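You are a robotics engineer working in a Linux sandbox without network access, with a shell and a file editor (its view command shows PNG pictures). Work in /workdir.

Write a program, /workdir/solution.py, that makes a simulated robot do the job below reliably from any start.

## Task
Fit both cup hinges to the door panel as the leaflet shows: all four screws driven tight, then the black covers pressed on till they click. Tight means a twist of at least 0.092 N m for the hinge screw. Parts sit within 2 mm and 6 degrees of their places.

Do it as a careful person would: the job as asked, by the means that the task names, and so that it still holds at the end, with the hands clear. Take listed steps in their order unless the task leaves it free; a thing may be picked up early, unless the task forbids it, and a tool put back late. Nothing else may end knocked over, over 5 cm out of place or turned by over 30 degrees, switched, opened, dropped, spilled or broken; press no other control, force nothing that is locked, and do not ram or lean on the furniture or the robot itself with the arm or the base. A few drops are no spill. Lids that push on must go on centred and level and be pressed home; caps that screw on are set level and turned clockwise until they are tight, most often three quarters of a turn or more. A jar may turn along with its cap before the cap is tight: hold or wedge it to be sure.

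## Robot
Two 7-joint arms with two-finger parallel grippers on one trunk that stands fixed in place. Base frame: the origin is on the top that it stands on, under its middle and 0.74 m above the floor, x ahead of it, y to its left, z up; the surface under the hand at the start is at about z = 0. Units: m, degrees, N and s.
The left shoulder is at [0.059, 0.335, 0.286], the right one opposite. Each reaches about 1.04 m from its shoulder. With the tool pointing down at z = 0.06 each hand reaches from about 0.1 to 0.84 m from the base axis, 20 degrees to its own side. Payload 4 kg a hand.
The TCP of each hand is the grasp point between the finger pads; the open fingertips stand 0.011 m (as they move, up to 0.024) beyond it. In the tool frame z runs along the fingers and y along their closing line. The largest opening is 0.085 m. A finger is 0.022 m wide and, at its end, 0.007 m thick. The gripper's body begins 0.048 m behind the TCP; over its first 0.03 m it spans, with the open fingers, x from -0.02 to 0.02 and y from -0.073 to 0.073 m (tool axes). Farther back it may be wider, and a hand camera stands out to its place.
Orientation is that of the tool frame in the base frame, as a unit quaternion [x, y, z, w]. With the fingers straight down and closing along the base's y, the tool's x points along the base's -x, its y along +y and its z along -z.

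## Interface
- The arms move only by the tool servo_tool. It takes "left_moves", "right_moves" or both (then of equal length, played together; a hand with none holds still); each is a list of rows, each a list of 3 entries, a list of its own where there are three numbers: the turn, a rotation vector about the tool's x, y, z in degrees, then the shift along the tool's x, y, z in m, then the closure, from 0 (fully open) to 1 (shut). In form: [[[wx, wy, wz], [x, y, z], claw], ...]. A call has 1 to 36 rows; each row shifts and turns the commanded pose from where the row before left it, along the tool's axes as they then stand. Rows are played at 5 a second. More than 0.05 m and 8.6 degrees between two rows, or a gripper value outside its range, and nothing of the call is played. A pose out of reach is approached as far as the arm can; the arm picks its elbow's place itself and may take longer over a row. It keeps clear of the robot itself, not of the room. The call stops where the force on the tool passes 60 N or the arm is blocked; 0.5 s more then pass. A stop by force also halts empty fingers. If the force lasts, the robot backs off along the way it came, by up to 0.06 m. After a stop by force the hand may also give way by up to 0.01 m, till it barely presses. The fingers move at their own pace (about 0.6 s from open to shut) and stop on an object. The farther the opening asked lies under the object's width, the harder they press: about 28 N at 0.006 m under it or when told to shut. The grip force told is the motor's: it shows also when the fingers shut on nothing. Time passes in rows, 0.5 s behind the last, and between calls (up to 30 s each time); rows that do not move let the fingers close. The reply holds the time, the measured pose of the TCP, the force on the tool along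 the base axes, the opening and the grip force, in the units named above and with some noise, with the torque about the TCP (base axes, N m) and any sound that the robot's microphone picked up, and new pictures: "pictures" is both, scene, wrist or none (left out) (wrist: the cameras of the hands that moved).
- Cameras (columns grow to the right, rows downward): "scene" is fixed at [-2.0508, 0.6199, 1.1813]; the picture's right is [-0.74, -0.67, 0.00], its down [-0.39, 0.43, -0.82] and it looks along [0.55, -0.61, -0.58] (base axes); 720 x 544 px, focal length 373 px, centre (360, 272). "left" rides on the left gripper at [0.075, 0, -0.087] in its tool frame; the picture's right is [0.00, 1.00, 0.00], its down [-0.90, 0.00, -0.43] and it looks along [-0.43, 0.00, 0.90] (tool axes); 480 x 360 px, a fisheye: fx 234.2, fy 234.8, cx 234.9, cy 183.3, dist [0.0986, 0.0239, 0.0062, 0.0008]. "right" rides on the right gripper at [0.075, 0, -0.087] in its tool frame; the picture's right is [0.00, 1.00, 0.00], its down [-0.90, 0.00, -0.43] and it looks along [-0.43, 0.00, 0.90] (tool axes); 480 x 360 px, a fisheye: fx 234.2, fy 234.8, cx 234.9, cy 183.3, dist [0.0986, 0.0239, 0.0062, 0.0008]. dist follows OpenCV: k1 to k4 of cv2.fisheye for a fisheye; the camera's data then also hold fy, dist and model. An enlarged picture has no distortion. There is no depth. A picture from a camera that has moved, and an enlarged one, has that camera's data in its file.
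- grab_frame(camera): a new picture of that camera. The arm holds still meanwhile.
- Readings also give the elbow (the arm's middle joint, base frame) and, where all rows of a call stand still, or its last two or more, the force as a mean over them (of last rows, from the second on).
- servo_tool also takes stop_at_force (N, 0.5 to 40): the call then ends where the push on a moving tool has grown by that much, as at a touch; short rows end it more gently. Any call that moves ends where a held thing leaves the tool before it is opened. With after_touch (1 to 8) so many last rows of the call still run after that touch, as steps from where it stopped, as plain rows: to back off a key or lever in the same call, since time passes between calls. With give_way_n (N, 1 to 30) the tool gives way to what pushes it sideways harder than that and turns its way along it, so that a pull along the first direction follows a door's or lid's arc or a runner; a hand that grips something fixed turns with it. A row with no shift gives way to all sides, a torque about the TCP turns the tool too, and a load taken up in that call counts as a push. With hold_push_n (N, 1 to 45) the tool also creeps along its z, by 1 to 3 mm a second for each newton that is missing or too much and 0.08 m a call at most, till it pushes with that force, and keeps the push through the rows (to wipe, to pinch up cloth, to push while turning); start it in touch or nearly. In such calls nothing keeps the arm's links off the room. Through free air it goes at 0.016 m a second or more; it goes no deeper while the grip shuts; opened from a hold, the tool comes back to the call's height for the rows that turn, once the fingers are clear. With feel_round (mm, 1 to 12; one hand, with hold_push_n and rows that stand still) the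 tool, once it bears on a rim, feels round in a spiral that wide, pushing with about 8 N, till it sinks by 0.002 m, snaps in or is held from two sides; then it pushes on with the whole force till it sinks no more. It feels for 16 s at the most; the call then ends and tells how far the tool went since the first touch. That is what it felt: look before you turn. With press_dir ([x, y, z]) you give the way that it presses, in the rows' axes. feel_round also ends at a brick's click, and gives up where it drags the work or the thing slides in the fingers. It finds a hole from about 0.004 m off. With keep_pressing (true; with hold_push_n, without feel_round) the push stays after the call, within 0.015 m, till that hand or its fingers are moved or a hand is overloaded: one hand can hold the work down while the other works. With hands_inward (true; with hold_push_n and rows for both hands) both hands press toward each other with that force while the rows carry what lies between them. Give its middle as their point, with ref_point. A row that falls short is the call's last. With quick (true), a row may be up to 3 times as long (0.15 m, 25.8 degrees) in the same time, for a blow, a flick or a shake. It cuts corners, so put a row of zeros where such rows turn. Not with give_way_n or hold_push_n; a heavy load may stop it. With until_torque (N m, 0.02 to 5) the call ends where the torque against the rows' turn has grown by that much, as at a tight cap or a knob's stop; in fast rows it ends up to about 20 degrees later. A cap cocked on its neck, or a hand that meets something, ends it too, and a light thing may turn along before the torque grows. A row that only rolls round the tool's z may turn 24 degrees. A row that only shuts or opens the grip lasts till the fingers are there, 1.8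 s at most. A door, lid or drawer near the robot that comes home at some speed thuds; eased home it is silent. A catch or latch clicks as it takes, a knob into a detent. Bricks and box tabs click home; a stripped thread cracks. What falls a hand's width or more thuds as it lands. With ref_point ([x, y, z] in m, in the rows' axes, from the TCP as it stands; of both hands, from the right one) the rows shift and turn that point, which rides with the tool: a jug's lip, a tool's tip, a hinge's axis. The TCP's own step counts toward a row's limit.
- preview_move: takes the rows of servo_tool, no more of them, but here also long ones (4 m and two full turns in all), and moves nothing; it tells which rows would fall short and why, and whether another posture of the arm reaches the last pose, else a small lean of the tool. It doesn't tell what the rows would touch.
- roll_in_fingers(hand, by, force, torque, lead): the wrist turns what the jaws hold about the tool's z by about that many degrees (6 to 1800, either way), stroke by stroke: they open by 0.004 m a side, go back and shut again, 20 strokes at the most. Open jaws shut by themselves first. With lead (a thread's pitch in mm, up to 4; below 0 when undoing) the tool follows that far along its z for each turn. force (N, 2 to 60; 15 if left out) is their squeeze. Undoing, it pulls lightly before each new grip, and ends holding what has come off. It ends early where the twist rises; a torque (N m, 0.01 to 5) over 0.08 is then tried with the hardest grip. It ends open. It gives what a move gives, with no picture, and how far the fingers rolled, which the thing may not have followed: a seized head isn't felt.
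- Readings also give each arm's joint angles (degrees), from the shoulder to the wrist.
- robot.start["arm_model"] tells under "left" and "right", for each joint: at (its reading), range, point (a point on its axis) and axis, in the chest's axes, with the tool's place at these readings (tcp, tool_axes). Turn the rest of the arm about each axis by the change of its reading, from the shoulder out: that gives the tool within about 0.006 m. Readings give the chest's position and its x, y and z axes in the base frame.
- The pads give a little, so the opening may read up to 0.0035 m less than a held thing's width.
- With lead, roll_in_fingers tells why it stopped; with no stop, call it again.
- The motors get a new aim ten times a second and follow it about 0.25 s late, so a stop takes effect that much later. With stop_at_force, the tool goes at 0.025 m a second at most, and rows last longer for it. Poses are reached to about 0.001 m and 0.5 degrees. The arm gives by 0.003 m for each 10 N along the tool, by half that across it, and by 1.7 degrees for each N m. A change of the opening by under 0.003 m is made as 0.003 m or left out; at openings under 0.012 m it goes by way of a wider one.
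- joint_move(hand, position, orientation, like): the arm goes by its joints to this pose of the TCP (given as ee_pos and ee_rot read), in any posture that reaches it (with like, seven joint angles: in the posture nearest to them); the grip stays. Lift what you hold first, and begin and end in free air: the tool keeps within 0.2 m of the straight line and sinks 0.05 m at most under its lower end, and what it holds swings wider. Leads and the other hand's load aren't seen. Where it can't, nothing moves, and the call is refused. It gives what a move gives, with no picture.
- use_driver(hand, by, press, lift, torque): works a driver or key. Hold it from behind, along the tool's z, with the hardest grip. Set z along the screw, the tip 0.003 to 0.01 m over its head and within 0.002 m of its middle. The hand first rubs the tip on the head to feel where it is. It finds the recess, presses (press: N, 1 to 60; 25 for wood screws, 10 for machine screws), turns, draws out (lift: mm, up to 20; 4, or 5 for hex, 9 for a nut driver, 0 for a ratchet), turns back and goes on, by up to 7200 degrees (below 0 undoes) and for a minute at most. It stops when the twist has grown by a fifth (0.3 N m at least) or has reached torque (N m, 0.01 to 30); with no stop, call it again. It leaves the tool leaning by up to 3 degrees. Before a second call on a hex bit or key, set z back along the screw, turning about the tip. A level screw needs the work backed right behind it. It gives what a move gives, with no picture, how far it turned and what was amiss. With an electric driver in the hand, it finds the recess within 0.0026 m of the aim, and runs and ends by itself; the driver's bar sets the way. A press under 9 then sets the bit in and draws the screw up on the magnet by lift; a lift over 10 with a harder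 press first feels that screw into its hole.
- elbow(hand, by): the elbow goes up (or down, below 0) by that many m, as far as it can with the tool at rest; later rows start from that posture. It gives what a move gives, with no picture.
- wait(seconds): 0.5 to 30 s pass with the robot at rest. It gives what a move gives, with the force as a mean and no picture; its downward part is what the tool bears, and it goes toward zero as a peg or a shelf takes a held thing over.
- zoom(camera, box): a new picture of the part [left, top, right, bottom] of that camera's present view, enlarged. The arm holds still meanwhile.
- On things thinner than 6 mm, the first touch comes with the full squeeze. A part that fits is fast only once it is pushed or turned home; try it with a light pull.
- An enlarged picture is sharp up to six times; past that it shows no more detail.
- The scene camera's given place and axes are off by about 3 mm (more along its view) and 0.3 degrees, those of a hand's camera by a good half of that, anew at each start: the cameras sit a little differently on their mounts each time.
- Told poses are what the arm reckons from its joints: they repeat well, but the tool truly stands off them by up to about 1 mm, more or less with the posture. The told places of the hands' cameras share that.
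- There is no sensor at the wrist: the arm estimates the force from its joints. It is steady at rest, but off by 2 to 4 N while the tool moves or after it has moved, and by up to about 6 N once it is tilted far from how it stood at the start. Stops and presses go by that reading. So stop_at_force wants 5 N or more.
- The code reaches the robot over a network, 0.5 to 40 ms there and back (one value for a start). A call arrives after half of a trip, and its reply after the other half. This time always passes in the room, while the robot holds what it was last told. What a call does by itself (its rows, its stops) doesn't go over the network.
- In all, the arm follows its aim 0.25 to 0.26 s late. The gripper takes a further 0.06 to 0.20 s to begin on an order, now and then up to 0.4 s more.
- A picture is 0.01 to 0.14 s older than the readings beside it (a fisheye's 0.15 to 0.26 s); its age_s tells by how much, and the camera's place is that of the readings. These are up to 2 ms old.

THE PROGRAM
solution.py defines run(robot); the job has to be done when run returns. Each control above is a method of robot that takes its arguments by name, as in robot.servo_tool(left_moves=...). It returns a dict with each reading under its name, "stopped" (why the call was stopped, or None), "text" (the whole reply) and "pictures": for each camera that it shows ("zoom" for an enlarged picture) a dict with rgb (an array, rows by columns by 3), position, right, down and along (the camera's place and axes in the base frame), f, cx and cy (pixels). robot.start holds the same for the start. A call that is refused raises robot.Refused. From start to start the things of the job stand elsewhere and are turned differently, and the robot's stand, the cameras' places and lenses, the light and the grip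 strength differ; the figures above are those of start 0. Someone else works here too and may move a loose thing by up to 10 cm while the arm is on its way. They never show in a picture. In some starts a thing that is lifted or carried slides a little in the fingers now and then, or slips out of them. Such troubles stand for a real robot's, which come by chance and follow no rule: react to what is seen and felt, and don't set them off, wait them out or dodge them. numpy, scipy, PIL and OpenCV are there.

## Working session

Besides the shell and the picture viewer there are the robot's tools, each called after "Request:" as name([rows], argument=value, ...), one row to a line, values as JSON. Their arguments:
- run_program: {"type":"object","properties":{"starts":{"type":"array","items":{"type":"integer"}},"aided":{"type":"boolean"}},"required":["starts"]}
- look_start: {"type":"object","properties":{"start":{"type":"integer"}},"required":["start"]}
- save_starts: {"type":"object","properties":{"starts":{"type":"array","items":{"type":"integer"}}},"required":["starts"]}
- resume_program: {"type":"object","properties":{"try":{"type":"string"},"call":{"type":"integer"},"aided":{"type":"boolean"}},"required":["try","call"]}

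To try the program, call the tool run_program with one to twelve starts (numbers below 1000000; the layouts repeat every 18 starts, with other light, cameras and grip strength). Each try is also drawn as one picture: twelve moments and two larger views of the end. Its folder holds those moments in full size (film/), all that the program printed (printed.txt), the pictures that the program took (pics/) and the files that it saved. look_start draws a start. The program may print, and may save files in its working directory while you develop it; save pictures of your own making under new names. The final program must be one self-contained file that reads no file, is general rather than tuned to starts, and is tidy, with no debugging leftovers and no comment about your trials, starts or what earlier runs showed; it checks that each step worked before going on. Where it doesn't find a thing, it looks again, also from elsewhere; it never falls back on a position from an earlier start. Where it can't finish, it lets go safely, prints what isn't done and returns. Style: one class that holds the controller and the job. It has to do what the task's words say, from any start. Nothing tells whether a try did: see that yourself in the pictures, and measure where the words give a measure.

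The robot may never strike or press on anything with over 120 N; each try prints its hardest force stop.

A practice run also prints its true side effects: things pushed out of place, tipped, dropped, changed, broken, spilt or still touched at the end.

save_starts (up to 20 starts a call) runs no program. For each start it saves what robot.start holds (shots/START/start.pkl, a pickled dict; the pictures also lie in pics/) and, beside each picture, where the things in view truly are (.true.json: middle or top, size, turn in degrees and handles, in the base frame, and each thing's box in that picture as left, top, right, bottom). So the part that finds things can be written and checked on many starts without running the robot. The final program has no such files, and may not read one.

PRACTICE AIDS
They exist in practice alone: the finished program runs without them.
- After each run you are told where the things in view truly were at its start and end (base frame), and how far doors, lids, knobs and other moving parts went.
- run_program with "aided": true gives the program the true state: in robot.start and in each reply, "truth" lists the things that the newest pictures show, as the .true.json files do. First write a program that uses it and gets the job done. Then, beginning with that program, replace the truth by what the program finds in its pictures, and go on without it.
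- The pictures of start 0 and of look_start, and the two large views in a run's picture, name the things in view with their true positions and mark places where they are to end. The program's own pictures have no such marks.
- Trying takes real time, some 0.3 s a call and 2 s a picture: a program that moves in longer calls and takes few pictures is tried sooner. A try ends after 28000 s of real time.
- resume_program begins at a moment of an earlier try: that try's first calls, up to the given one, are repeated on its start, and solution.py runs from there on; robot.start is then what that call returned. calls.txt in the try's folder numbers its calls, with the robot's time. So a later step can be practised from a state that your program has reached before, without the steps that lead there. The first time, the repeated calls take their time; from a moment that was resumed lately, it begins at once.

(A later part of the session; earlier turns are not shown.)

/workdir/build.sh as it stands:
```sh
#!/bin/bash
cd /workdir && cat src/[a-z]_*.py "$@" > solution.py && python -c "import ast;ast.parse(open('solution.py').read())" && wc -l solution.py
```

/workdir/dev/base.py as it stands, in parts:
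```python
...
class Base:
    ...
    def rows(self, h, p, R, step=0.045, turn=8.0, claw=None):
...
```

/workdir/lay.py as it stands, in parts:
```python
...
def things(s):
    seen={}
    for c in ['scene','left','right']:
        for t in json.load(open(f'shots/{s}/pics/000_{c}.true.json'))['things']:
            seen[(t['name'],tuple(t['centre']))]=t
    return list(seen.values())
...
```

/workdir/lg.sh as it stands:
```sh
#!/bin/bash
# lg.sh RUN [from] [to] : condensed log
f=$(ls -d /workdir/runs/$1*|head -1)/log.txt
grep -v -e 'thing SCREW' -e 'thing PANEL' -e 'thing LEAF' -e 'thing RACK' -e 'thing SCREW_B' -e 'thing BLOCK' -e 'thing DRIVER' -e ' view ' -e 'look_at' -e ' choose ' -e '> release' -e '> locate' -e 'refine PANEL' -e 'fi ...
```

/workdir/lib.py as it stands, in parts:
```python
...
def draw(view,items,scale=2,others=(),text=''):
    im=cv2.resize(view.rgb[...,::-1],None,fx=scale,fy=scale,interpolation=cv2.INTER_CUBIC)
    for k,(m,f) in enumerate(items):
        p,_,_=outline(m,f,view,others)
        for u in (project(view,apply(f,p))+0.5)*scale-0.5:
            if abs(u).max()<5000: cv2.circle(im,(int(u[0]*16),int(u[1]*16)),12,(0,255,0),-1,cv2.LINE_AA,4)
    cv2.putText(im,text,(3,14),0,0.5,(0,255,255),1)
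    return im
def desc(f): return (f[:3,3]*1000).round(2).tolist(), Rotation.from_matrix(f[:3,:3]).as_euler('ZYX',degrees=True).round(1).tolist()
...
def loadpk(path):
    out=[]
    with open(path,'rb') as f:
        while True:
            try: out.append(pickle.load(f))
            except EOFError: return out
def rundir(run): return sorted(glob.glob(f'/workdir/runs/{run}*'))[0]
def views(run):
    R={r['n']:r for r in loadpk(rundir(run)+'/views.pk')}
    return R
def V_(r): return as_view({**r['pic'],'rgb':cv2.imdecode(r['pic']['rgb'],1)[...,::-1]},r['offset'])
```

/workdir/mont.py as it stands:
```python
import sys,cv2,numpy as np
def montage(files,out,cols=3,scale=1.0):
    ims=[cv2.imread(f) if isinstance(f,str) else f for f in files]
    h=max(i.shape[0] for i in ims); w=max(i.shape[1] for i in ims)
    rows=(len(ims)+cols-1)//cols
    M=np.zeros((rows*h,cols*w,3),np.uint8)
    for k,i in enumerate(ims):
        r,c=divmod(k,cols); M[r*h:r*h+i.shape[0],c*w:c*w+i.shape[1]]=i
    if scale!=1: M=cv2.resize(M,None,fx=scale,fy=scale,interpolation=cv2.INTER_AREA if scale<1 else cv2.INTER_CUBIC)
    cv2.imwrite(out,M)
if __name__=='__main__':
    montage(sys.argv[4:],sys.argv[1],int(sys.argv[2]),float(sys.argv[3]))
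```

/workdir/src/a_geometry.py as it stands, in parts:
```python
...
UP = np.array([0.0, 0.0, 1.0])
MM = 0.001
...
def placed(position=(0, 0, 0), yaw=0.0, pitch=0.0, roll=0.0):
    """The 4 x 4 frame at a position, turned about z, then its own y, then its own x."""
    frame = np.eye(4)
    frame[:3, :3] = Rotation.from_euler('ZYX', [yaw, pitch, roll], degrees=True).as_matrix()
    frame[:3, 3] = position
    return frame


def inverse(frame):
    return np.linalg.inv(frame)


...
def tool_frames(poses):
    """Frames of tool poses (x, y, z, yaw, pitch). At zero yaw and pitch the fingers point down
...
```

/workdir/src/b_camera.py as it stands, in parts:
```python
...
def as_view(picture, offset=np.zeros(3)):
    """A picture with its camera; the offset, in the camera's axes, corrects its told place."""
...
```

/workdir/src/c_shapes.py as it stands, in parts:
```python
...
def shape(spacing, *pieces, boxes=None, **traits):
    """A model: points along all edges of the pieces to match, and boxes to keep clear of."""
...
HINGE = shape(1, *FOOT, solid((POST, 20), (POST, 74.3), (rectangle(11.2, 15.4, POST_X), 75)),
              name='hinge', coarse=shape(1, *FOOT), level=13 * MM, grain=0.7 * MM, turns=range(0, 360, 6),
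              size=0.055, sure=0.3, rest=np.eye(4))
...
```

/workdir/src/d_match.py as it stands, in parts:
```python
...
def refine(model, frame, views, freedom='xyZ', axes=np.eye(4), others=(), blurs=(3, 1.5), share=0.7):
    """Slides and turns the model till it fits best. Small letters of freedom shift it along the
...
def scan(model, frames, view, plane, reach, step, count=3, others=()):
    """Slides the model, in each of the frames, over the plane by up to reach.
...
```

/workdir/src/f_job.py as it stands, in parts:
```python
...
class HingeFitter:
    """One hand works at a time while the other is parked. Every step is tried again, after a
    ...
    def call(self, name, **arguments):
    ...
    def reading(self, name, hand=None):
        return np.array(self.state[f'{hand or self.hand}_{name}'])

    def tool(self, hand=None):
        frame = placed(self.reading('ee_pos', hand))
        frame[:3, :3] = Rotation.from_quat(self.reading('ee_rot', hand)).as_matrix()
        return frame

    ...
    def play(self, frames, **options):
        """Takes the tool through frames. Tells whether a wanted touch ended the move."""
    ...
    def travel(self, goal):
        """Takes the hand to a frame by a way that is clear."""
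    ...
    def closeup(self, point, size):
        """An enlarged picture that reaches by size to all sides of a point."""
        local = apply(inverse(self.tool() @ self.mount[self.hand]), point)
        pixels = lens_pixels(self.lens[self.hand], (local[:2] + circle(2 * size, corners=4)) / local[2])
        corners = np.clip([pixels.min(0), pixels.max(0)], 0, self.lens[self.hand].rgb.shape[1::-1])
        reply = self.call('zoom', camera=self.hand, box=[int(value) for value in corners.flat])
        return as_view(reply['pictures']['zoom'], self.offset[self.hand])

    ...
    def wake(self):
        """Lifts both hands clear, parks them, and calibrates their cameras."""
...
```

```bash
cd /workdir && cat > t10.py <<'E'
from lib import *
for run in ('018_start36','018_start37'):
    R=views(run); m={}
    for n,r in R.items():
        v=as_view({**r['pic'],'rgb':np.zeros((2,2,3))})
        mt=inverse(r['tool'])@v.frame
        if n<4 or 27<n<48: print(n,r['hand'][0],r['ctx'][-1],desc(mt),r['pic'].get('age_s'))
    print(R[30]['truth'][0]); print(R[30]['pic'].keys())
E
python t10.py
```

```text
1 r calibrate ([75.18, -0.54, -87.73], [90.1, 0.1, -25.6]) 0.177
2 r calibrate ([75.16, -0.68, -87.73], [90.0, 0.1, -25.6]) 0.194
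3 l calibrate ([74.78, -0.5, -87.54], [90.2, -0.1, -25.4]) 0.216
28 l locate ([75.83, 0.4, -87.05], [90.1, 0.0, -25.5]) 0.217
29 l locate_load ([75.97, 0.18, -86.85], [90.1, 0.1, -25.5]) 0.2
30 l locate_panel ([75.87, 0.38, -86.75], [90.2, 0.2, -25.6]) 0.22
31 l locate_panel ([75.87, 0.38, -86.75], [90.1, 0.2, -25.6]) 0.204
32 l locate_panel ([75.66, 0.4, -87.01], [90.1, 0.0, -25.5]) 0.219
33 l locate_panel ([75.66, 0.4, -87.01], [90.1, 0.0, -25.5]) 0.225
34 l search ([74.98, 0.6, -87.27], [90.0, 0.0, -25.5]) 0.21
35 l search ([75.18, 0.4, -87.24], [90.0, 0.0, -25.5]) 0.217
36 l search ([75.27, 0.2, -87.13], [90.0, 0.0, -25.5]) 0.223
37 l search ([75.28, 0.2, -87.23], [90.0, 0.0, -25.5]) 0.23
38 l search ([75.39, 0.2, -87.32], [90.0, 0.0, -25.5]) 0.204
39 l search ([75.42, 0.42, -87.18], [90.1, -0.0, -25.4]) 0.201
40 l search ([75.43, 0.42, -87.27], [90.1, -0.0, -25.4]) 0.208
41 l search ([75.34, 0.32, -87.29], [90.0, -0.0, -25.3]) 0.225
42 l search ([75.24, 0.31, -87.3], [90.0, -0.0, -25.3]) 0.198
43 l search ([75.14, 0.31, -87.32], [90.0, -0.0, -25.3]) 0.215
44 l search ([75.9, 0.29, -87.15], [90.1, -0.0, -25.4]) 0.212
45 l search ([75.9, 0.39, -87.15], [90.1, -0.0, -25.4]) 0.219
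46 l search ([75.9, 0.49, -87.15], [90.1, -0.0, -25.4]) 0.202
47 l search ([75.81, 0.49, -87.26], [90.1, -0.1, -25.4]) 0.209
{'name': 'laminated door panel', 'centre': [0.305, 0.115, 0.009], 'size': [0.3, 0.2, 0.018], 'yaw': -90.0, 'tilt': 0, 'foot_top_z': [0.0, 0.018]}
dict_keys(['position', 'right', 'down', 'along', 'f', 'cx', 'cy', 'age_s', 'rgb'])
1 r calibrate ([75.0, 0.53, -87.44], [90.0, 0.1, -25.5]) 0.188
2 r calibrate ([75.0, 0.53, -87.44], [90.0, 0.1, -25.5]) 0.195
3 l calibrate ([75.34, 0.77, -87.1], [90.0, -0.0, -25.5]) 0.237
28 l locate ([74.3, 0.5, -87.34], [90.0, -0.1, -25.4]) 0.21
29 l locate_load ([74.1, -0.49, -86.9], [90.1, 0.0, -25.4]) 0.221
30 l locate_panel ([74.1, -0.49, -86.8], [90.1, -0.0, -25.4]) 0.231
31 l locate_panel ([74.1, -0.49, -86.8], [90.1, -0.0, -25.4]) 0.228
32 l locate_panel ([74.32, -0.11, -86.9], [90.0, 0.0, -25.5]) 0.209
33 l locate_panel ([74.33, -0.01, -86.9], [90.0, 0.0, -25.5]) 0.239
34 l locate ([75.86, 0.13, -87.17], [90.0, 0.0, -25.5]) 0.211
35 l locate_load ([74.51, 0.99, -87.51], [90.0, -0.1, -25.5]) 0.214
36 l locate_panel ([74.92, 1.28, -87.91], [89.9, -0.1, -25.5]) 0.22
37 l locate_panel ([75.02, 1.18, -87.71], [89.9, -0.1, -25.5]) 0.217
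38 l locate_panel ([75.08, 1.23, -86.59], [90.1, -0.1, -25.5]) 0.235
39 l locate_panel ([74.98, 1.23, -86.49], [90.1, -0.1, -25.5]) 0.232
40 l locate ([75.63, 0.46, -86.77], [90.0, 0.0, -25.5]) 0.226
41 l locate ([74.75, -0.94, -86.91], [90.0, 0.0, -25.4]) 0.221
42 l locate ([75.96, 0.02, -86.6], [90.0, 0.1, -25.6]) 0.237
43 l locate ([75.67, 0.69, -87.07], [90.0, -0.1, -25.6]) 0.222
44 l search ([74.99, -0.9, -86.86], [90.0, -0.0, -25.4]) 0.219
45 l search ([74.75, -0.8, -86.59], [90.0, -0.0, -25.4]) 0.215
46 l search ([74.62, -0.7, -86.4], [89.9, -0.0, -25.4]) 0.212
47 l search ([74.78, -0.81, -86.08], [89.9, -0.0, -25.4]) 0.218
{'name': 'laminated door panel', 'centre': [0.401, 0.049, 0.009], 'size': [0.3, 0.2, 0.018], 'yaw': -91.0, 'tilt': 0, 'foot_top_z': [0.0, 0.018]}
dict_keys(['position', 'right', 'down', 'along', 'f', 'cx', 'cy', 'age_s', 'rgb'])
```

```bash
cd /workdir && cat > dev/x2.py <<'E'

def run(robot):
    j = HingeFitter(robot); j.wake(); j.things.remove(j.unseen)
    out=open('o.txt','w')
    def cam():
        j.closeup(np.array([.372,.03,.018]),.05); v=as_view(j.call('zoom',camera='left',box=[200,100,260,160])['pictures']['zoom']); return v.frame
    for pose in ([.39,-.03,.105,0,0],[.39,.03,.12,0,0],[.39,.03,.08,0,0],[.37,.03,.08,30,0],[.37,.03,.1,90,0],[.37,.03,.1,-60,0],[.37,.03,.07,0,-25],[.37,.03,.07,30,-25],[.39,-.03,.105,0,0]):
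        j.travel(tool_frames(pose))
        for k in range(4):
            t=j.tool(); c=cam(); out.write(f"{pose} {k} t={j.state['time']} tool {(t[:3,3]*1000).round(2)} cam {(c[:3,3]*1000).round(2)} rel {((inverse(t)@c)[:3,3]*1000).round(2)} J {j.reading('joint angles').tolist()}\n")
            if k<2: j.call('wait',seconds=0.5)
            else: j.play([j.tool()]*2)
E
./build.sh dev/log.py dev/x2.py
```

```text
1531 solution.py
```

Request:
run_program(starts=[36], aided=true)

```text
start 36: the program ran to its end; ended at 83 s after 129 calls; force stops 0; side effects: hg tools tipped; hg tools was pushed out of place; picture: runs/019_start36/film.png
truly, at the start (base frame, m): laminated door panel middle [0.305, 0.115, 0.009], turned -90.0 degrees; cup hinge middle [0.303, -0.138, 0.038], turned 154.0 degrees; cup hinge middle [0.408, -0.087, 0.038], turned -86.0 degrees; hinge screw middle [0.193, -0.195, 0.004], turned 51.0 degrees; hinge cover middle [0.49, -0.203, 0.005], turned 146.0 degrees; door hinges leaflet middle [0.556, 0.133, 0.133], turned -92.0 degrees; plywood drawer bottom middle [0.422, -0.32, 0.084], turned -90.0 degrees; long divider middle [0.389, -0.32, 0.032], turned -90.0 degrees; long divider middle [0.353, -0.32, 0.032], turned -90.0 degrees; short divider middle [0.317, -0.32, 0.032], turned -90.0 degrees; divider rack middle [0.335, -0.32, 0.013], turned -90.0 degrees; electric cross screwdriver middle [0.38, 0.332, 0.159], turned 0.0 degrees; short divider middle [0.281, -0.32, 0.032], turned -90.0 degrees; way bar (green end pushed in: it drives in; red: o middle [0.38, 0.327, 0.108], slid to 0.005 (shut -0.005, open 0.005); short divider middle [0.245, -0.32, 0.032], turned -90.0 degrees; electric cross screwdriver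 shaft middle [0.38, 0.333, 0.055], turned to -0.0 degrees (shut 0.0, open 360.0)
truly, at the end (base frame, m): laminated door panel middle [0.305, 0.115, 0.009], turned -90.0 degrees; cup hinge middle [0.303, -0.138, 0.038], turned 154.0 degrees; cup hinge middle [0.408, -0.087, 0.038], turned -86.0 degrees; hinge screw middle [0.193, -0.195, 0.004], turned 51.0 degrees; hinge cover middle [0.098, -0.13, 0.005], turned 176.0 degrees; hinge cover middle [0.49, -0.203, 0.005], turned 146.0 degrees; electric cross screwdriver middle [0.346, 0.157, 0.045], turned -17.0 degrees; door hinges leaflet middle [0.556, 0.133, 0.133], turned -92.0 degrees; way bar (green end pushed in: it drives in; red: o middle [0.361, 0.205, 0.044], slid to 0.0047 (shut -0.005, open 0.005); electric cross screwdriver shaft middle [0.376, 0.256, 0.054], turned to -491.4 degrees (shut 0.0, open 360.0); plywood drawer bottom middle [0.422, -0.32, 0.084], turned -90.0 degrees; long divider middle [0.389, -0.32, 0.032], turned -90.0 degrees; long divider middle [0.353, -0.32, 0.032], turned -90.0 degrees; screw block middle [0.145, 0.115, 0.008], turned -90.0 degrees; short divider middle [0.317, -0.32, 0.032], turned -90.0 degrees; tool block middle [0.382, 0.275, 0.055], turned -16.0 degrees
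truly, parts that move: way bar (green end pushed in: it drives in; red: o slides from -5 (shut) to 5 (open) mm: 5 at the start, 4.7 to 5 on the way, 4.7 at the end; electric cross screwdriver shaft turns from 0 (shut) to 360 (open) degrees: -0 at the start, -491.4 to -0 on the way, -491.4 at the end
```

```bash
cd /workdir && cut -c1-220 runs/019_start36/o.txt
```

```text
[0.39, -0.03, 0.105, 0, 0] 0 t=27.1 tool [389.9 -29.5 105. ] cam [313.8 -30.  191.9] rel [ 75.75   0.17 -87.2 ] J [26.0, 42.4, -35.3, 93.6, 29.3, 53.7, 107.8]
[0.39, -0.03, 0.105, 0, 0] 1 t=28.2 tool [389.8 -29.5 105.2] cam [313.7 -30.  192. ] rel [ 75.75   0.17 -87.1 ] J [26.1, 42.4, -35.3, 93.6, 29.3, 53.7, 107.7]
[0.39, -0.03, 0.105, 0, 0] 2 t=29.4 tool [389.8 -29.5 105.1] cam [313.7 -30.  191.9] rel [ 75.75   0.17 -87.1 ] J [26.1, 42.4, -35.3, 93.6, 29.3, 53.7, 107.7]
[0.39, -0.03, 0.105, 0, 0] 3 t=30.4 tool [389.8 -29.5 105.1] cam [313.7 -30.  191.9] rel [ 75.75   0.17 -87.1 ] J [26.1, 42.4, -35.3, 93.6, 29.3, 53.7, 107.7]
[0.39, 0.03, 0.12, 0, 0] 0 t=32.5 tool [389.8  30.  119.9] cam [314.5  30.8 207.2] rel [ 75.3    0.43 -87.3 ] J [17.2, 37.0, -37.8, 101.6, 28.0, 50.8, 112.5]
[0.39, 0.03, 0.12, 0, 0] 1 t=33.7 tool [389.8  29.7 119.5] cam [314.4  30.2 206.9] rel [ 75.57   0.13 -87.25] J [17.3, 37.1, -37.7, 101.4, 28.0, 51.0, 112.5]
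[0.39, 0.03, 0.12, 0, 0] 2 t=34.8 tool [389.8  29.7 119.6] cam [314.4  30.2 206.9] rel [ 75.57   0.13 -87.15] J [17.3, 37.1, -37.7, 101.4, 28.0, 51.0, 112.5]
[0.39, 0.03, 0.12, 0, 0] 3 t=35.8 tool [389.8  29.7 119.5] cam [314.4  30.2 206.9] rel [ 75.57   0.13 -87.25] J [17.3, 37.1, -37.7, 101.4, 28.0, 51.0, 112.5]
[0.39, 0.03, 0.08, 0, 0] 0 t=38.5 tool [390.   29.3  80.1] cam [314.3  30.4 166.8] rel [ 75.36   0.99 -87.  ] J [19.7, 40.8, -34.8, 103.5, 31.8, 45.8, 109.7]
[0.39, 0.03, 0.08, 0, 0] 1 t=39.6 tool [390.4  29.5  80.4] cam [314.2  30.1 167. ] rel [ 75.68   0.14 -87.06] J [19.5, 40.7, -34.9, 103.7, 31.8, 45.5, 109.7]
[0.39, 0.03, 0.08, 0, 0] 2 t=40.7 tool [390.4  29.5  80.3] cam [314.2  30.1 166.9] rel [ 75.68   0.14 -87.06] J [19.5, 40.7, -34.9, 103.7, 31.8, 45.5, 109.7]
[0.39, 0.03, 0.08, 0, 0] 3 t=41.7 tool [390.4  29.5  80.3] cam [314.2  30.1 167. ] rel [ 75.68   0.14 -87.16] J [19.5, 40.7, -34.9, 103.7, 31.8, 45.5, 109.7]
[0.37, 0.03, 0.08, 30, 0] 0 t=44.3 tool [370.5  30.1  80.3] cam [304.9  -8.3 167. ] rel [ 75.8    0.17 -86.89] J [25.8, 37.3, -26.9, 106.5, 24.6, 42.0, 83.1]
[0.37, 0.03, 0.08, 30, 0] 1 t=45.4 tool [370.4  30.   79.9] cam [304.9  -8.2 166.8] rel [ 75.61   0.15 -87.09] J [25.8, 37.4, -26.9, 106.5, 24.6, 42.0, 83.2]
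[0.37, 0.03, 0.08, 30, 0] 2 t=46.5 tool [370.5  30.   80. ] cam [305.   -8.2 166.9] rel [ 75.61   0.15 -87.09] J [25.8, 37.4, -26.9, 106.5, 24.6, 42.0, 83.2]
[0.37, 0.03, 0.08, 30, 0] 3 t=47.6 tool [370.5  30.   80. ] cam [305.   -8.2 166.8] rel [ 75.61   0.15 -86.99] J [25.8, 37.4, -26.9, 106.5, 24.6, 42.0, 83.2]
[0.37, 0.03, 0.1, 90, 0] 0 t=50.7 tool [369.9  29.5  99.7] cam [369.3 -45.4 186.8] rel [ 74.9    0.63 -87.1 ] J [35.3, 32.7, -12.3, 105.9, 9.7, 42.5, 37.2]
[0.37, 0.03, 0.1, 90, 0] 1 t=51.9 tool [370.   29.8  99.6] cam [369.4 -45.1 186.7] rel [ 74.9    0.63 -87.1 ] J [35.3, 32.7, -12.3, 105.9, 9.7, 42.5, 37.2]
[0.37, 0.03, 0.1, 90, 0] 2 t=53.0 tool [370.   29.8  99.6] cam [369.3 -45.2 186.7] rel [ 75.     0.73 -87.1 ] J [35.3, 32.7, -12.3, 105.9, 9.7, 42.5, 37.2]
[0.37, 0.03, 0.1, 90, 0] 3 t=54.0 tool [370.   29.8  99.6] cam [369.3 -45.2 186.7] rel [ 75.     0.73 -87.1 ] J [35.3, 32.7, -12.3, 105.9, 9.7, 42.5, 37.2]
[0.37, 0.03, 0.1, -60, 0] 0 t=59.6 tool [370.1  30.   99.9] cam [331.5  95.7 186.6] rel [ 75.79  -0.81 -87.06] J [10.6, 43.6, -52.3, 105.3, 42.8, 53.0, 157.1]
[0.37, 0.03, 0.1, -60, 0] 1 t=60.7 tool [369.9  29.8 100.2] cam [331.2  95.4 186.8] rel [ 75.75  -0.74 -86.96] J [10.7, 43.6, -52.3, 105.3, 42.8, 53.0, 157.0]
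[0.37, 0.03, 0.1, -60, 0] 2 t=61.8 tool [369.9  29.8 100.1] cam [331.2  95.4 186.8] rel [ 75.84  -0.59 -86.98] J [10.7, 43.6, -52.3, 105.3, 42.8, 53.0, 157.0]
[0.37, 0.03, 0.1, -60, 0] 3 t=62.8 tool [369.9  29.8 100.1] cam [331.2  95.4 186.8] rel [ 75.84  -0.59 -86.98] J [10.7, 43.6, -52.3, 105.3, 42.8, 53.0, 157.0]
[0.37, 0.03, 0.07, 0, -25] 0 t=66.4 tool [369.2  29.7  70.4] cam [263.9  30.  117.4] rel [ 75.63   0.44 -87.04] J [71.7, 33.2, 17.1, 124.8, 51.0, 15.4, 73.1]
[0.37, 0.03, 0.07, 0, -25] 1 t=67.5 tool [369.3  30.1  70.2] cam [263.8  30.2 117.1] rel [ 75.69   0.19 -87.18] J [71.9, 33.2, 17.2, 124.8, 51.1, 15.4, 73.0]
[0.37, 0.03, 0.07, 0, -25] 2 t=68.6 tool [369.3  30.1  70.2] cam [263.8  30.2 117.2] rel [ 75.65   0.19 -87.27] J [71.9, 33.2, 17.2, 124.8, 51.1, 15.4, 73.0]
[0.37, 0.03, 0.07, 0, -25] 3 t=69.7 tool [369.3  30.1  70.2] cam [263.8  30.2 117.2] rel [ 75.65   0.19 -87.27] J [71.9, 33.2, 17.2, 124.8, 51.1, 15.4, 73.0]
[0.37, 0.03, 0.07, 30, -25] 0 t=72.2 tool [369.5  30.6  69.8] cam [277.7 -21.8 116.8] rel [ 75.87   0.28 -87.32] J [70.5, 37.4, 12.5, 112.7, 31.9, 34.8, 62.4]
[0.37, 0.03, 0.07, 30, -25] 1 t=73.3 tool [369.5  30.3  70. ] cam [277.7 -21.7 116.8] rel [ 75.77   0.44 -87.07] J [70.5, 37.3, 12.5, 112.8, 32.0, 34.7, 62.5]
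[0.37, 0.03, 0.07, 30, -25] 2 t=74.5 tool [369.5  30.4  69.9] cam [277.7 -21.7 116.8] rel [ 75.77   0.36 -87.18] J [70.5, 37.4, 12.5, 112.8, 32.0, 34.7, 62.5]
[0.37, 0.03, 0.07, 30, -25] 3 t=75.5 tool [369.5  30.4  69.9] cam [277.7 -21.7 116.8] rel [ 75.77   0.36 -87.18] J [70.5, 37.4, 12.5, 112.8, 32.0, 34.7, 62.5]
[0.39, -0.03, 0.105, 0, 0] 0 t=78.2 tool [390.8 -30.5 105.3] cam [315.5 -30.  192.6] rel [ 75.48   0.52 -87.15] J [34.7, 39.0, -19.9, 93.6, 16.1, 50.4, 119.2]
[0.39, -0.03, 0.105, 0, 0] 1 t=79.4 tool [390.8 -30.1 104.9] cam [315.4 -29.9 192.3] rel [ 75.75   0.53 -87.1 ] J [34.7, 39.0, -19.9, 93.7, 16.1, 50.3, 119.0]
[0.39, -0.03, 0.105, 0, 0] 2 t=80.5 tool [390.8 -30.1 105. ] cam [315.4 -29.9 192.4] rel [ 75.75   0.53 -87.1 ] J [34.7, 39.0, -19.9, 93.7, 16.1, 50.3, 119.0]
[0.39, -0.03, 0.105, 0, 0] 3 t=81.5 tool [390.8 -30.2 104.9] cam [315.4 -29.9 192.4] rel [ 75.75   0.63 -87.2 ] J [34.7, 39.0, -19.9, 93.7, 16.1, 50.3, 119.0]
```

```bash
cd /workdir && cat > sv.py <<'E'
# sv.py RUN cols scale n1 n2 ... : montage of stored views, with the fits made on them ('-' prefix: no overlay)
from lib import *
run,cols,scale=sys.argv[1],int(sys.argv[2]),float(sys.argv[3]); R=views(run)
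try: F=loadpk(rundir(run)+'/fits.pk')
except FileNotFoundError: F=[]
ims=[]
for a in sys.argv[4:]:
    n=abs(int(a)); r=R[n]; v=V_(r)
    items=[] if a[0]=='-' else [(globals()[f['model']],f['frame']) for f in F if f['n']==n and f['model'] in globals() and f['model']!='ORANGE'][-1:]
    ims.append(draw(v,items,scale,text=f"{n} {r['ctx'][-1]}"))
h=max(i.shape[0] for i in ims); w=max(i.shape[1] for i in ims)
ims=[cv2.copyMakeBorder(i,0,h-i.shape[0],0,w-i.shape[1],0) for i in ims]
while len(ims)%cols: ims.append(ims[0]*0)
cv2.imwrite('pics/m1.png',np.vstack([np.hstack(ims[k:k+cols]) for k in range(0,len(ims),cols)]))
E
python sv.py 018_start37 3 1 50 -51 51 -52 -53 -54
```

```text
(no output)
```

View /workdir/pics/m1.png

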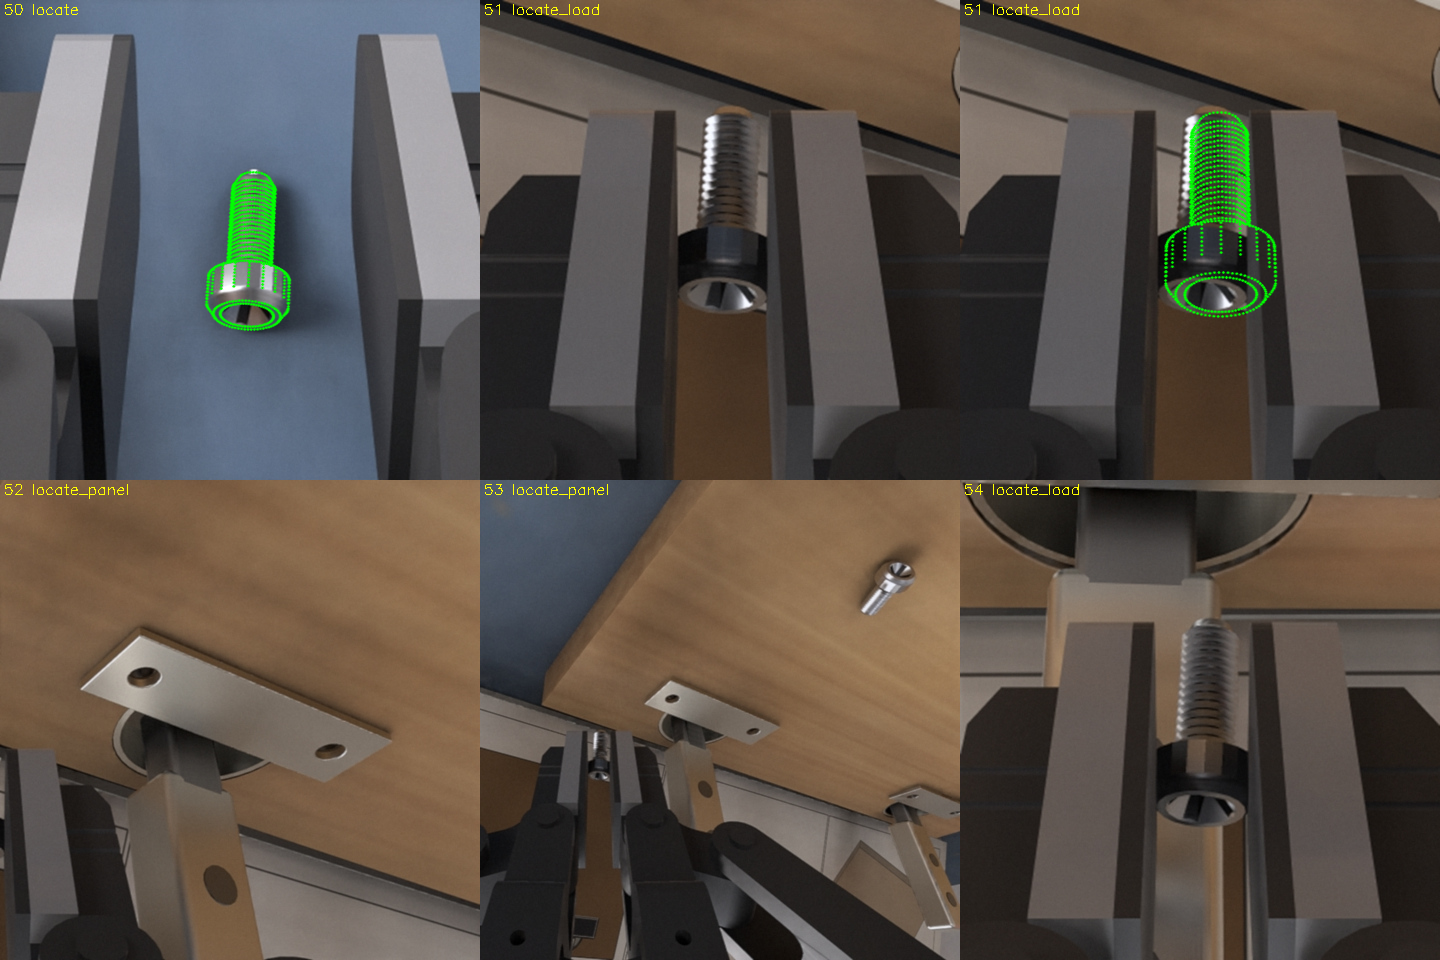

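```bash
cd /workdir
python sv.py 018_start36 4 0.8 17 18 19 20 22 23 24 25; W=170 ./lg.sh 018_start39 100 200 | grep -v -e 'servo_tool' | head -60
```

```text
 101.1 c62 at r (512.2 -36.4 104.7|81 -0) J [31, 42, -3, 83, 3, 54, -134]
 101.1 c63 fit refine HINGE (502.4 -34.8 34.4|-8.6 -0.1 0.1) 0.46 from (502.4 -35.1 34.4|-8.6 -0.1 0.1)
 101.1 c63 hold (-0.0 10.1 70.3|-90.0 0.0 -180.0) open 0.0136
 101.1 c65 fit refine joined (390.0 68.2 0.0|-8.8 0.0 0.0) 0.67 from (393.9 67.7 0.0|-8.8 0.0 0.0)
 101.1 c65 fit refine joined (389.8 68.2 0.0|-8.8 0.0 0.0) 0.58 from (390.0 68.2 0.0|-8.8 0.0 0.0)
 110.3 c76 hover None (463.6 -29.2 91.0|81 -0) F [-1.3, 0.1, -0.4] load (453.6 -27.6 20.7|-8.6 0.1 0.1)
 114.7 c77 lower True (463.4 -29.2 77.2|81 0) F [-1.1, -0.5, 1.4] load (453.2 -27.7 6.9|-8.6 0.2 -0.0)
 117.0 c81 fit refine joined (389.5 67.8 0.0|-8.8 0.0 0.0) 0.72 from (389.8 68.2 0.0|-8.8 0.0 0.0)
 117.0 c81 fit refine joined (389.1 67.8 0.0|-8.8 0.0 0.0) 0.69 from (389.5 67.8 0.0|-8.8 0.0 0.0)
 117.0 c81 fit match HINGE (453.0 -28.0 6.5|-8.7 0.0 0.0) 0.38 from (452.8 -28.0 6.5|-8.8 0.0 0.0)
 117.0 c81 > fit_hinge r the left hinge
 117.0 c81 >> fetch r hinge
 117.0 c81 >>> take r 
 126.7 c84 at r (265.0 -629.8 350.0|125 -0) J [-24, 7, 36, 92, -4, 82, 6]
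 129.3 c86 * joint_move stop: (264.9 -630.1 350.4|125 0) F [-1.0, -0.7, -1.2] T [-0.05, -0.2, 0.27] open 0.0324
 138.6 c89 at l (198.7 -99.8 115.0|69 0) J [45, 40, -41, 100, 32, 53, 11]
 138.6 c90 fit match HINGE (210.3 -101.9 0.0|158.9 0.0 0.0) 0.59 from (208.6 -102.7 0.0|159.2 0.0 0.0)
 143.2 c93 lower False (200.9 -98.6 72.4|69 -0) F [0.4, 0.2, 0.5] load None
 147.1 c96 hold (-0.1 -10.0 70.5|90.0 0.0 180.0) open 0.0136
 147.1 c96 >> bring l
 156.4 c100 at l (532.9 131.4 106.6|-99 0) J [44, 43, 36, 90, -29, 57, -80]
 156.4 c101 fit refine HINGE (524.0 134.7 36.1|-8.8 -0.1 0.1) 0.33 from (523.1 132.9 36.1|-8.8 -0.1 0.1)
 156.4 c101 hold (1.8 -9.4 70.5|90.0 0.0 180.0) open 0.0136
 156.4 c103 fit refine joined (391.9 68.5 0.0|-8.5 0.0 0.0) 0.68 from (389.1 67.8 0.0|-8.8 0.0 0.0)
 156.4 c103 fit refine joined (390.9 68.6 0.0|-8.7 0.0 0.0) 0.57 from (391.9 68.5 0.0|-8.5 0.0 0.0)
 163.1 c111 hover None (489.6 137.2 90.9|-99 0) F [1.0, 2.0, -1.3] load (480.6 141.0 20.4|-8.8 0.0 0.5)
 165.9 c112 lower True (489.7 136.9 84.0|-99 0) F [2.0, 3.1, 1.0] load (480.6 140.4 13.5|-8.8 0.1 0.2)
 171.8 c120 hover None (491.0 138.6 91.0|-99 -1) F [-2.3, -2.0, -0.4] load (481.3 140.6 20.5|-8.8 0.4 -1.0)
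 175.1 c121 lower True (491.3 138.3 83.8|-99 -1) F [-1.1, -1.6, 0.1] load (481.3 140.2 13.4|-8.6 0.6 -1.1)
 178.8 c126 hover None (489.4 138.3 91.1|-99 0) F [2.1, 0.5, -2.0] load (480.9 141.4 20.5|-8.6 -0.5 0.0)
 182.0 c127 lower True (489.8 138.5 83.6|-99 -0) F [0.7, 1.1, -1.2] load (480.9 141.5 13.1|-8.8 -0.2 -0.1)
 185.7 c132 hover None (489.0 138.1 91.0|-99 0) F [0.4, 2.0, -1.6] load (479.9 141.6 20.5|-8.8 0.1 0.2)
 188.6 c133 lower True (489.3 138.3 83.6|-99 0) F [1.5, 1.9, 0.6] load (480.0 141.6 13.1|-8.8 0.2 0.1)
 192.2 c138 hover None (488.2 137.5 91.2|-99 0) F [3.0, 4.0, -0.5] load (479.5 141.0 20.7|-8.8 -0.2 0.3)
 195.2 c139 lower True (488.3 137.9 83.7|-99 -0) F [-0.6, 2.5, 0.3] load (479.2 140.9 13.2|-8.8 -0.0 -0.2)
 199.7 c145 hover None (489.8 136.8 90.5|-99 -0) F [-1.1, 1.6, -1.3] load (480.2 140.0 20.1|-8.8 0.5 -0.0)
```

View /workdir/pics/m1.png

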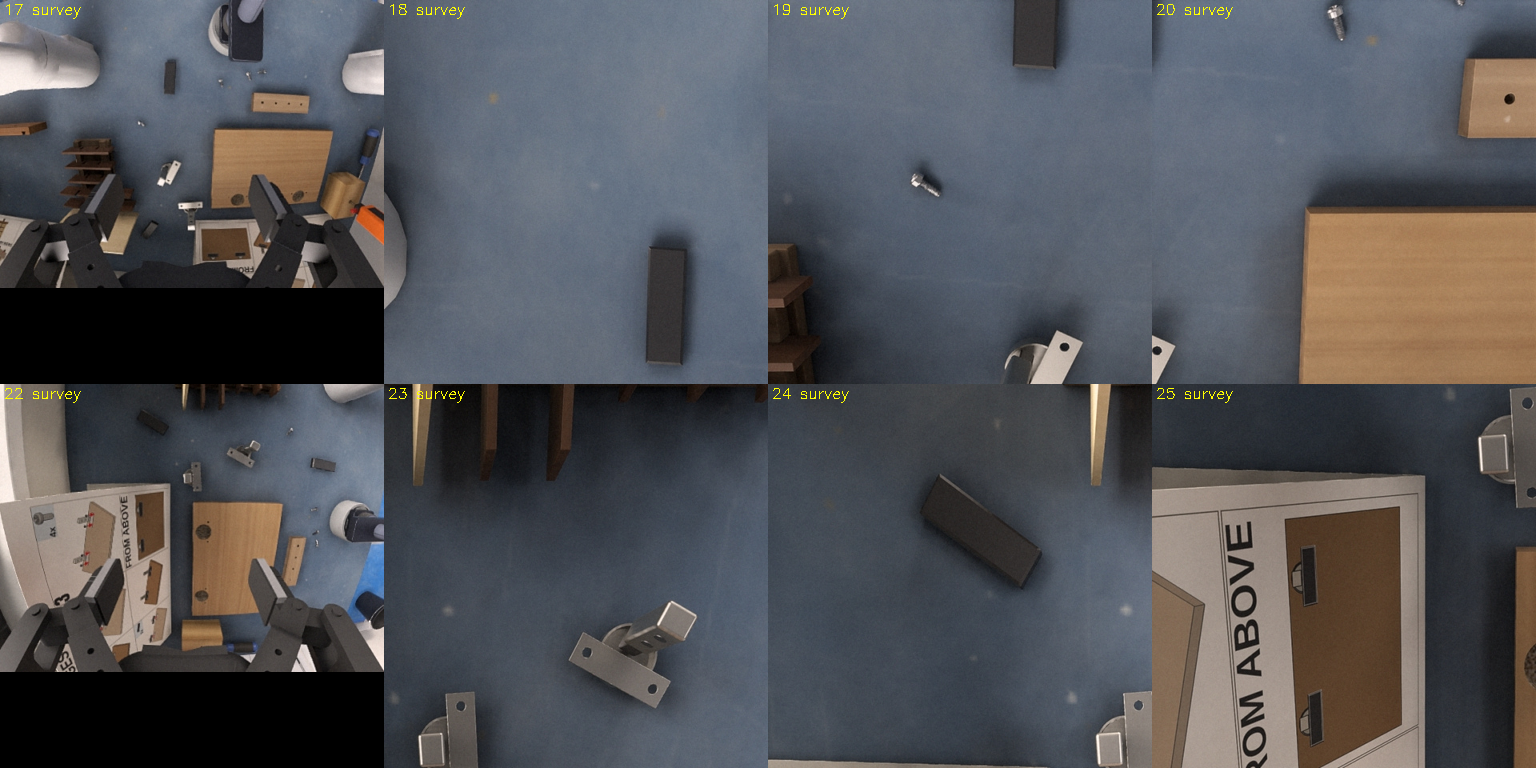

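```bash
cd /workdir && cat > t11.py <<'E'
from lib import *
R=views('018_start36'); v=V_(R[23]); c=np.array([.34,-.175,0]); m=HINGE
t=time.time(); G=scan(m.coarse,[placed(c,y) for y in m.turns],v,placed(c+UP*m.level),.1,MM,12); print(time.time()-t)
for g in G:
    t=time.time(); f,s=refine(m,g,[v],blurs=(2,1),share=1); print(desc(g),desc(f),round(s,2),round(time.time()-t,2))
f,s=refine(m,placed((.303,-.138,0),-116),[v],blurs=(2,1),share=1); print(desc(f),s)
E
python t11.py; grep ' view ' runs/018_start39/log.txt | sed -n '8,14p' | cut -c1-200
```

```text
0.4550039768218994
([303.0, -138.0, 0.0], [-114.0, 0.0, 0.0]) ([302.66, -137.25, 0.0], [-116.2, 0.0, 0.0]) 0.53 0.05
([311.0, -120.0, 0.0], [66.0, 0.0, 0.0]) ([311.13, -120.27, 0.0], [63.8, 0.0, 0.0]) 0.29 0.01
([293.0, -133.0, 0.0], [-114.0, 0.0, 0.0]) ([293.76, -132.92, 0.0], [-116.0, 0.0, 0.0]) 0.2 0.01
([408.0, -86.0, 0.0], [6.0, 0.0, 0.0]) ([408.13, -85.98, 0.0], [4.3, 0.0, 0.0]) 0.4 0.01
([391.0, -87.0, 0.0], [180.0, 0.0, 0.0]) ([391.37, -86.54, 0.0], [178.8, 0.0, 0.0]) 0.17 0.01
([410.0, -238.0, 0.0], [180.0, 0.0, 0.0]) ([411.32, -237.41, 0.0], [178.9, 0.0, 0.0]) 0.09 0.01
([410.0, -251.0, 0.0], [180.0, 0.0, 0.0]) ([409.4, -251.95, 0.0], [179.6, 0.0, 0.0]) 0.11 0.01
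([321.0, -125.0, 0.0], [66.0, 0.0, 0.0]) ([324.24, -126.83, 0.0], [63.8, 0.0, 0.0]) 0.1 0.01
([394.0, -250.0, 0.0], [180.0, 0.0, 0.0]) ([394.07, -249.28, 0.0], [179.8, 0.0, 0.0]) 0.11 0.01
([394.0, -242.0, 0.0], [180.0, 0.0, 0.0]) ([394.3, -239.54, 0.0], [177.4, 0.0, 0.0]) 0.1 0.01
([382.0, -239.0, 0.0], [-84.0, 0.0, 0.0]) ([382.94, -239.49, 0.0], [-85.3, 0.0, 0.0]) 0.1 0.01
([373.0, -254.0, 0.0], [180.0, 0.0, 0.0]) ([373.55, -254.49, 0.0], [-179.3, 0.0, 0.0]) 0.11 0.01
([302.69, -137.29, 0.0], [-116.2, 0.0, 0.0]) 0.5339551451757609
 156.4 c101     view 35 [('panel', 391, 69, 9, -99.0, 0), ('hinge', 523, 133, 67, -99.0, 0), ('hinge', 457, -27, 44, -99.0, 3), ('screw', 253, -166, 3, 67.0, 79), ('screw', 295, 269, 4, 50.0, 78), ('c
 156.4 c102     view 36 [('panel', 391, 69, 9, -99.0, 0), ('hinge', 523, 133, 66, -99.0, 0), ('hinge', 457, -27, 44, -99.0, 3), ('screw', 253, -166, 3, 67.0, 79), ('screw', 295, 269, 4, 50.0, 78), ('c
 156.4 c103     view 37 [('panel', 391, 69, 9, -99.0, 0), ('hinge', 523, 133, 66, -99.0, 0), ('hinge', 457, -27, 44, -99.0, 3), ('screw', 253, -166, 3, 67.0, 79), ('screw', 295, 269, 4, 50.0, 78), ('c
 217.9 c162     view 38 [('panel', 390, 67, 9, -99.0, 0), ('hinge', 524, 133, 67, -99.0, 1), ('hinge', 455, -29, 44, -99.0, 3), ('screw', 253, -166, 3, 67.0, 79), ('screw', 295, 269, 4, 50.0, 78), ('c
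 217.9 c163     view 39 [('panel', 390, 67, 9, -99.0, 0), ('hinge', 524, 133, 67, -99.0, 1), ('hinge', 455, -29, 44, -99.0, 3), ('screw', 253, -166, 3, 67.0, 79), ('screw', 295, 269, 4, 50.0, 78), ('c
 217.9 c164     view 40 [('panel', 390, 67, 9, -99.0, 0), ('hinge', 524, 133, 67, -99.0, 1), ('hinge', 455, -29, 44, -99.0, 3), ('screw', 253, -166, 3, 67.0, 79), ('screw', 295, 269, 4, 50.0, 78), ('c
 226.1 c170     view 42 [('panel', 390, 67, 9, -99.0, 0), ('hinge', 434, 146, 62, -99.0, 0), ('hinge', 455, -29, 44, -99.0, 3), ('screw', 253, -166, 3, 67.0, 79), ('screw', 295, 269, 4, 50.0, 78), ('c
```

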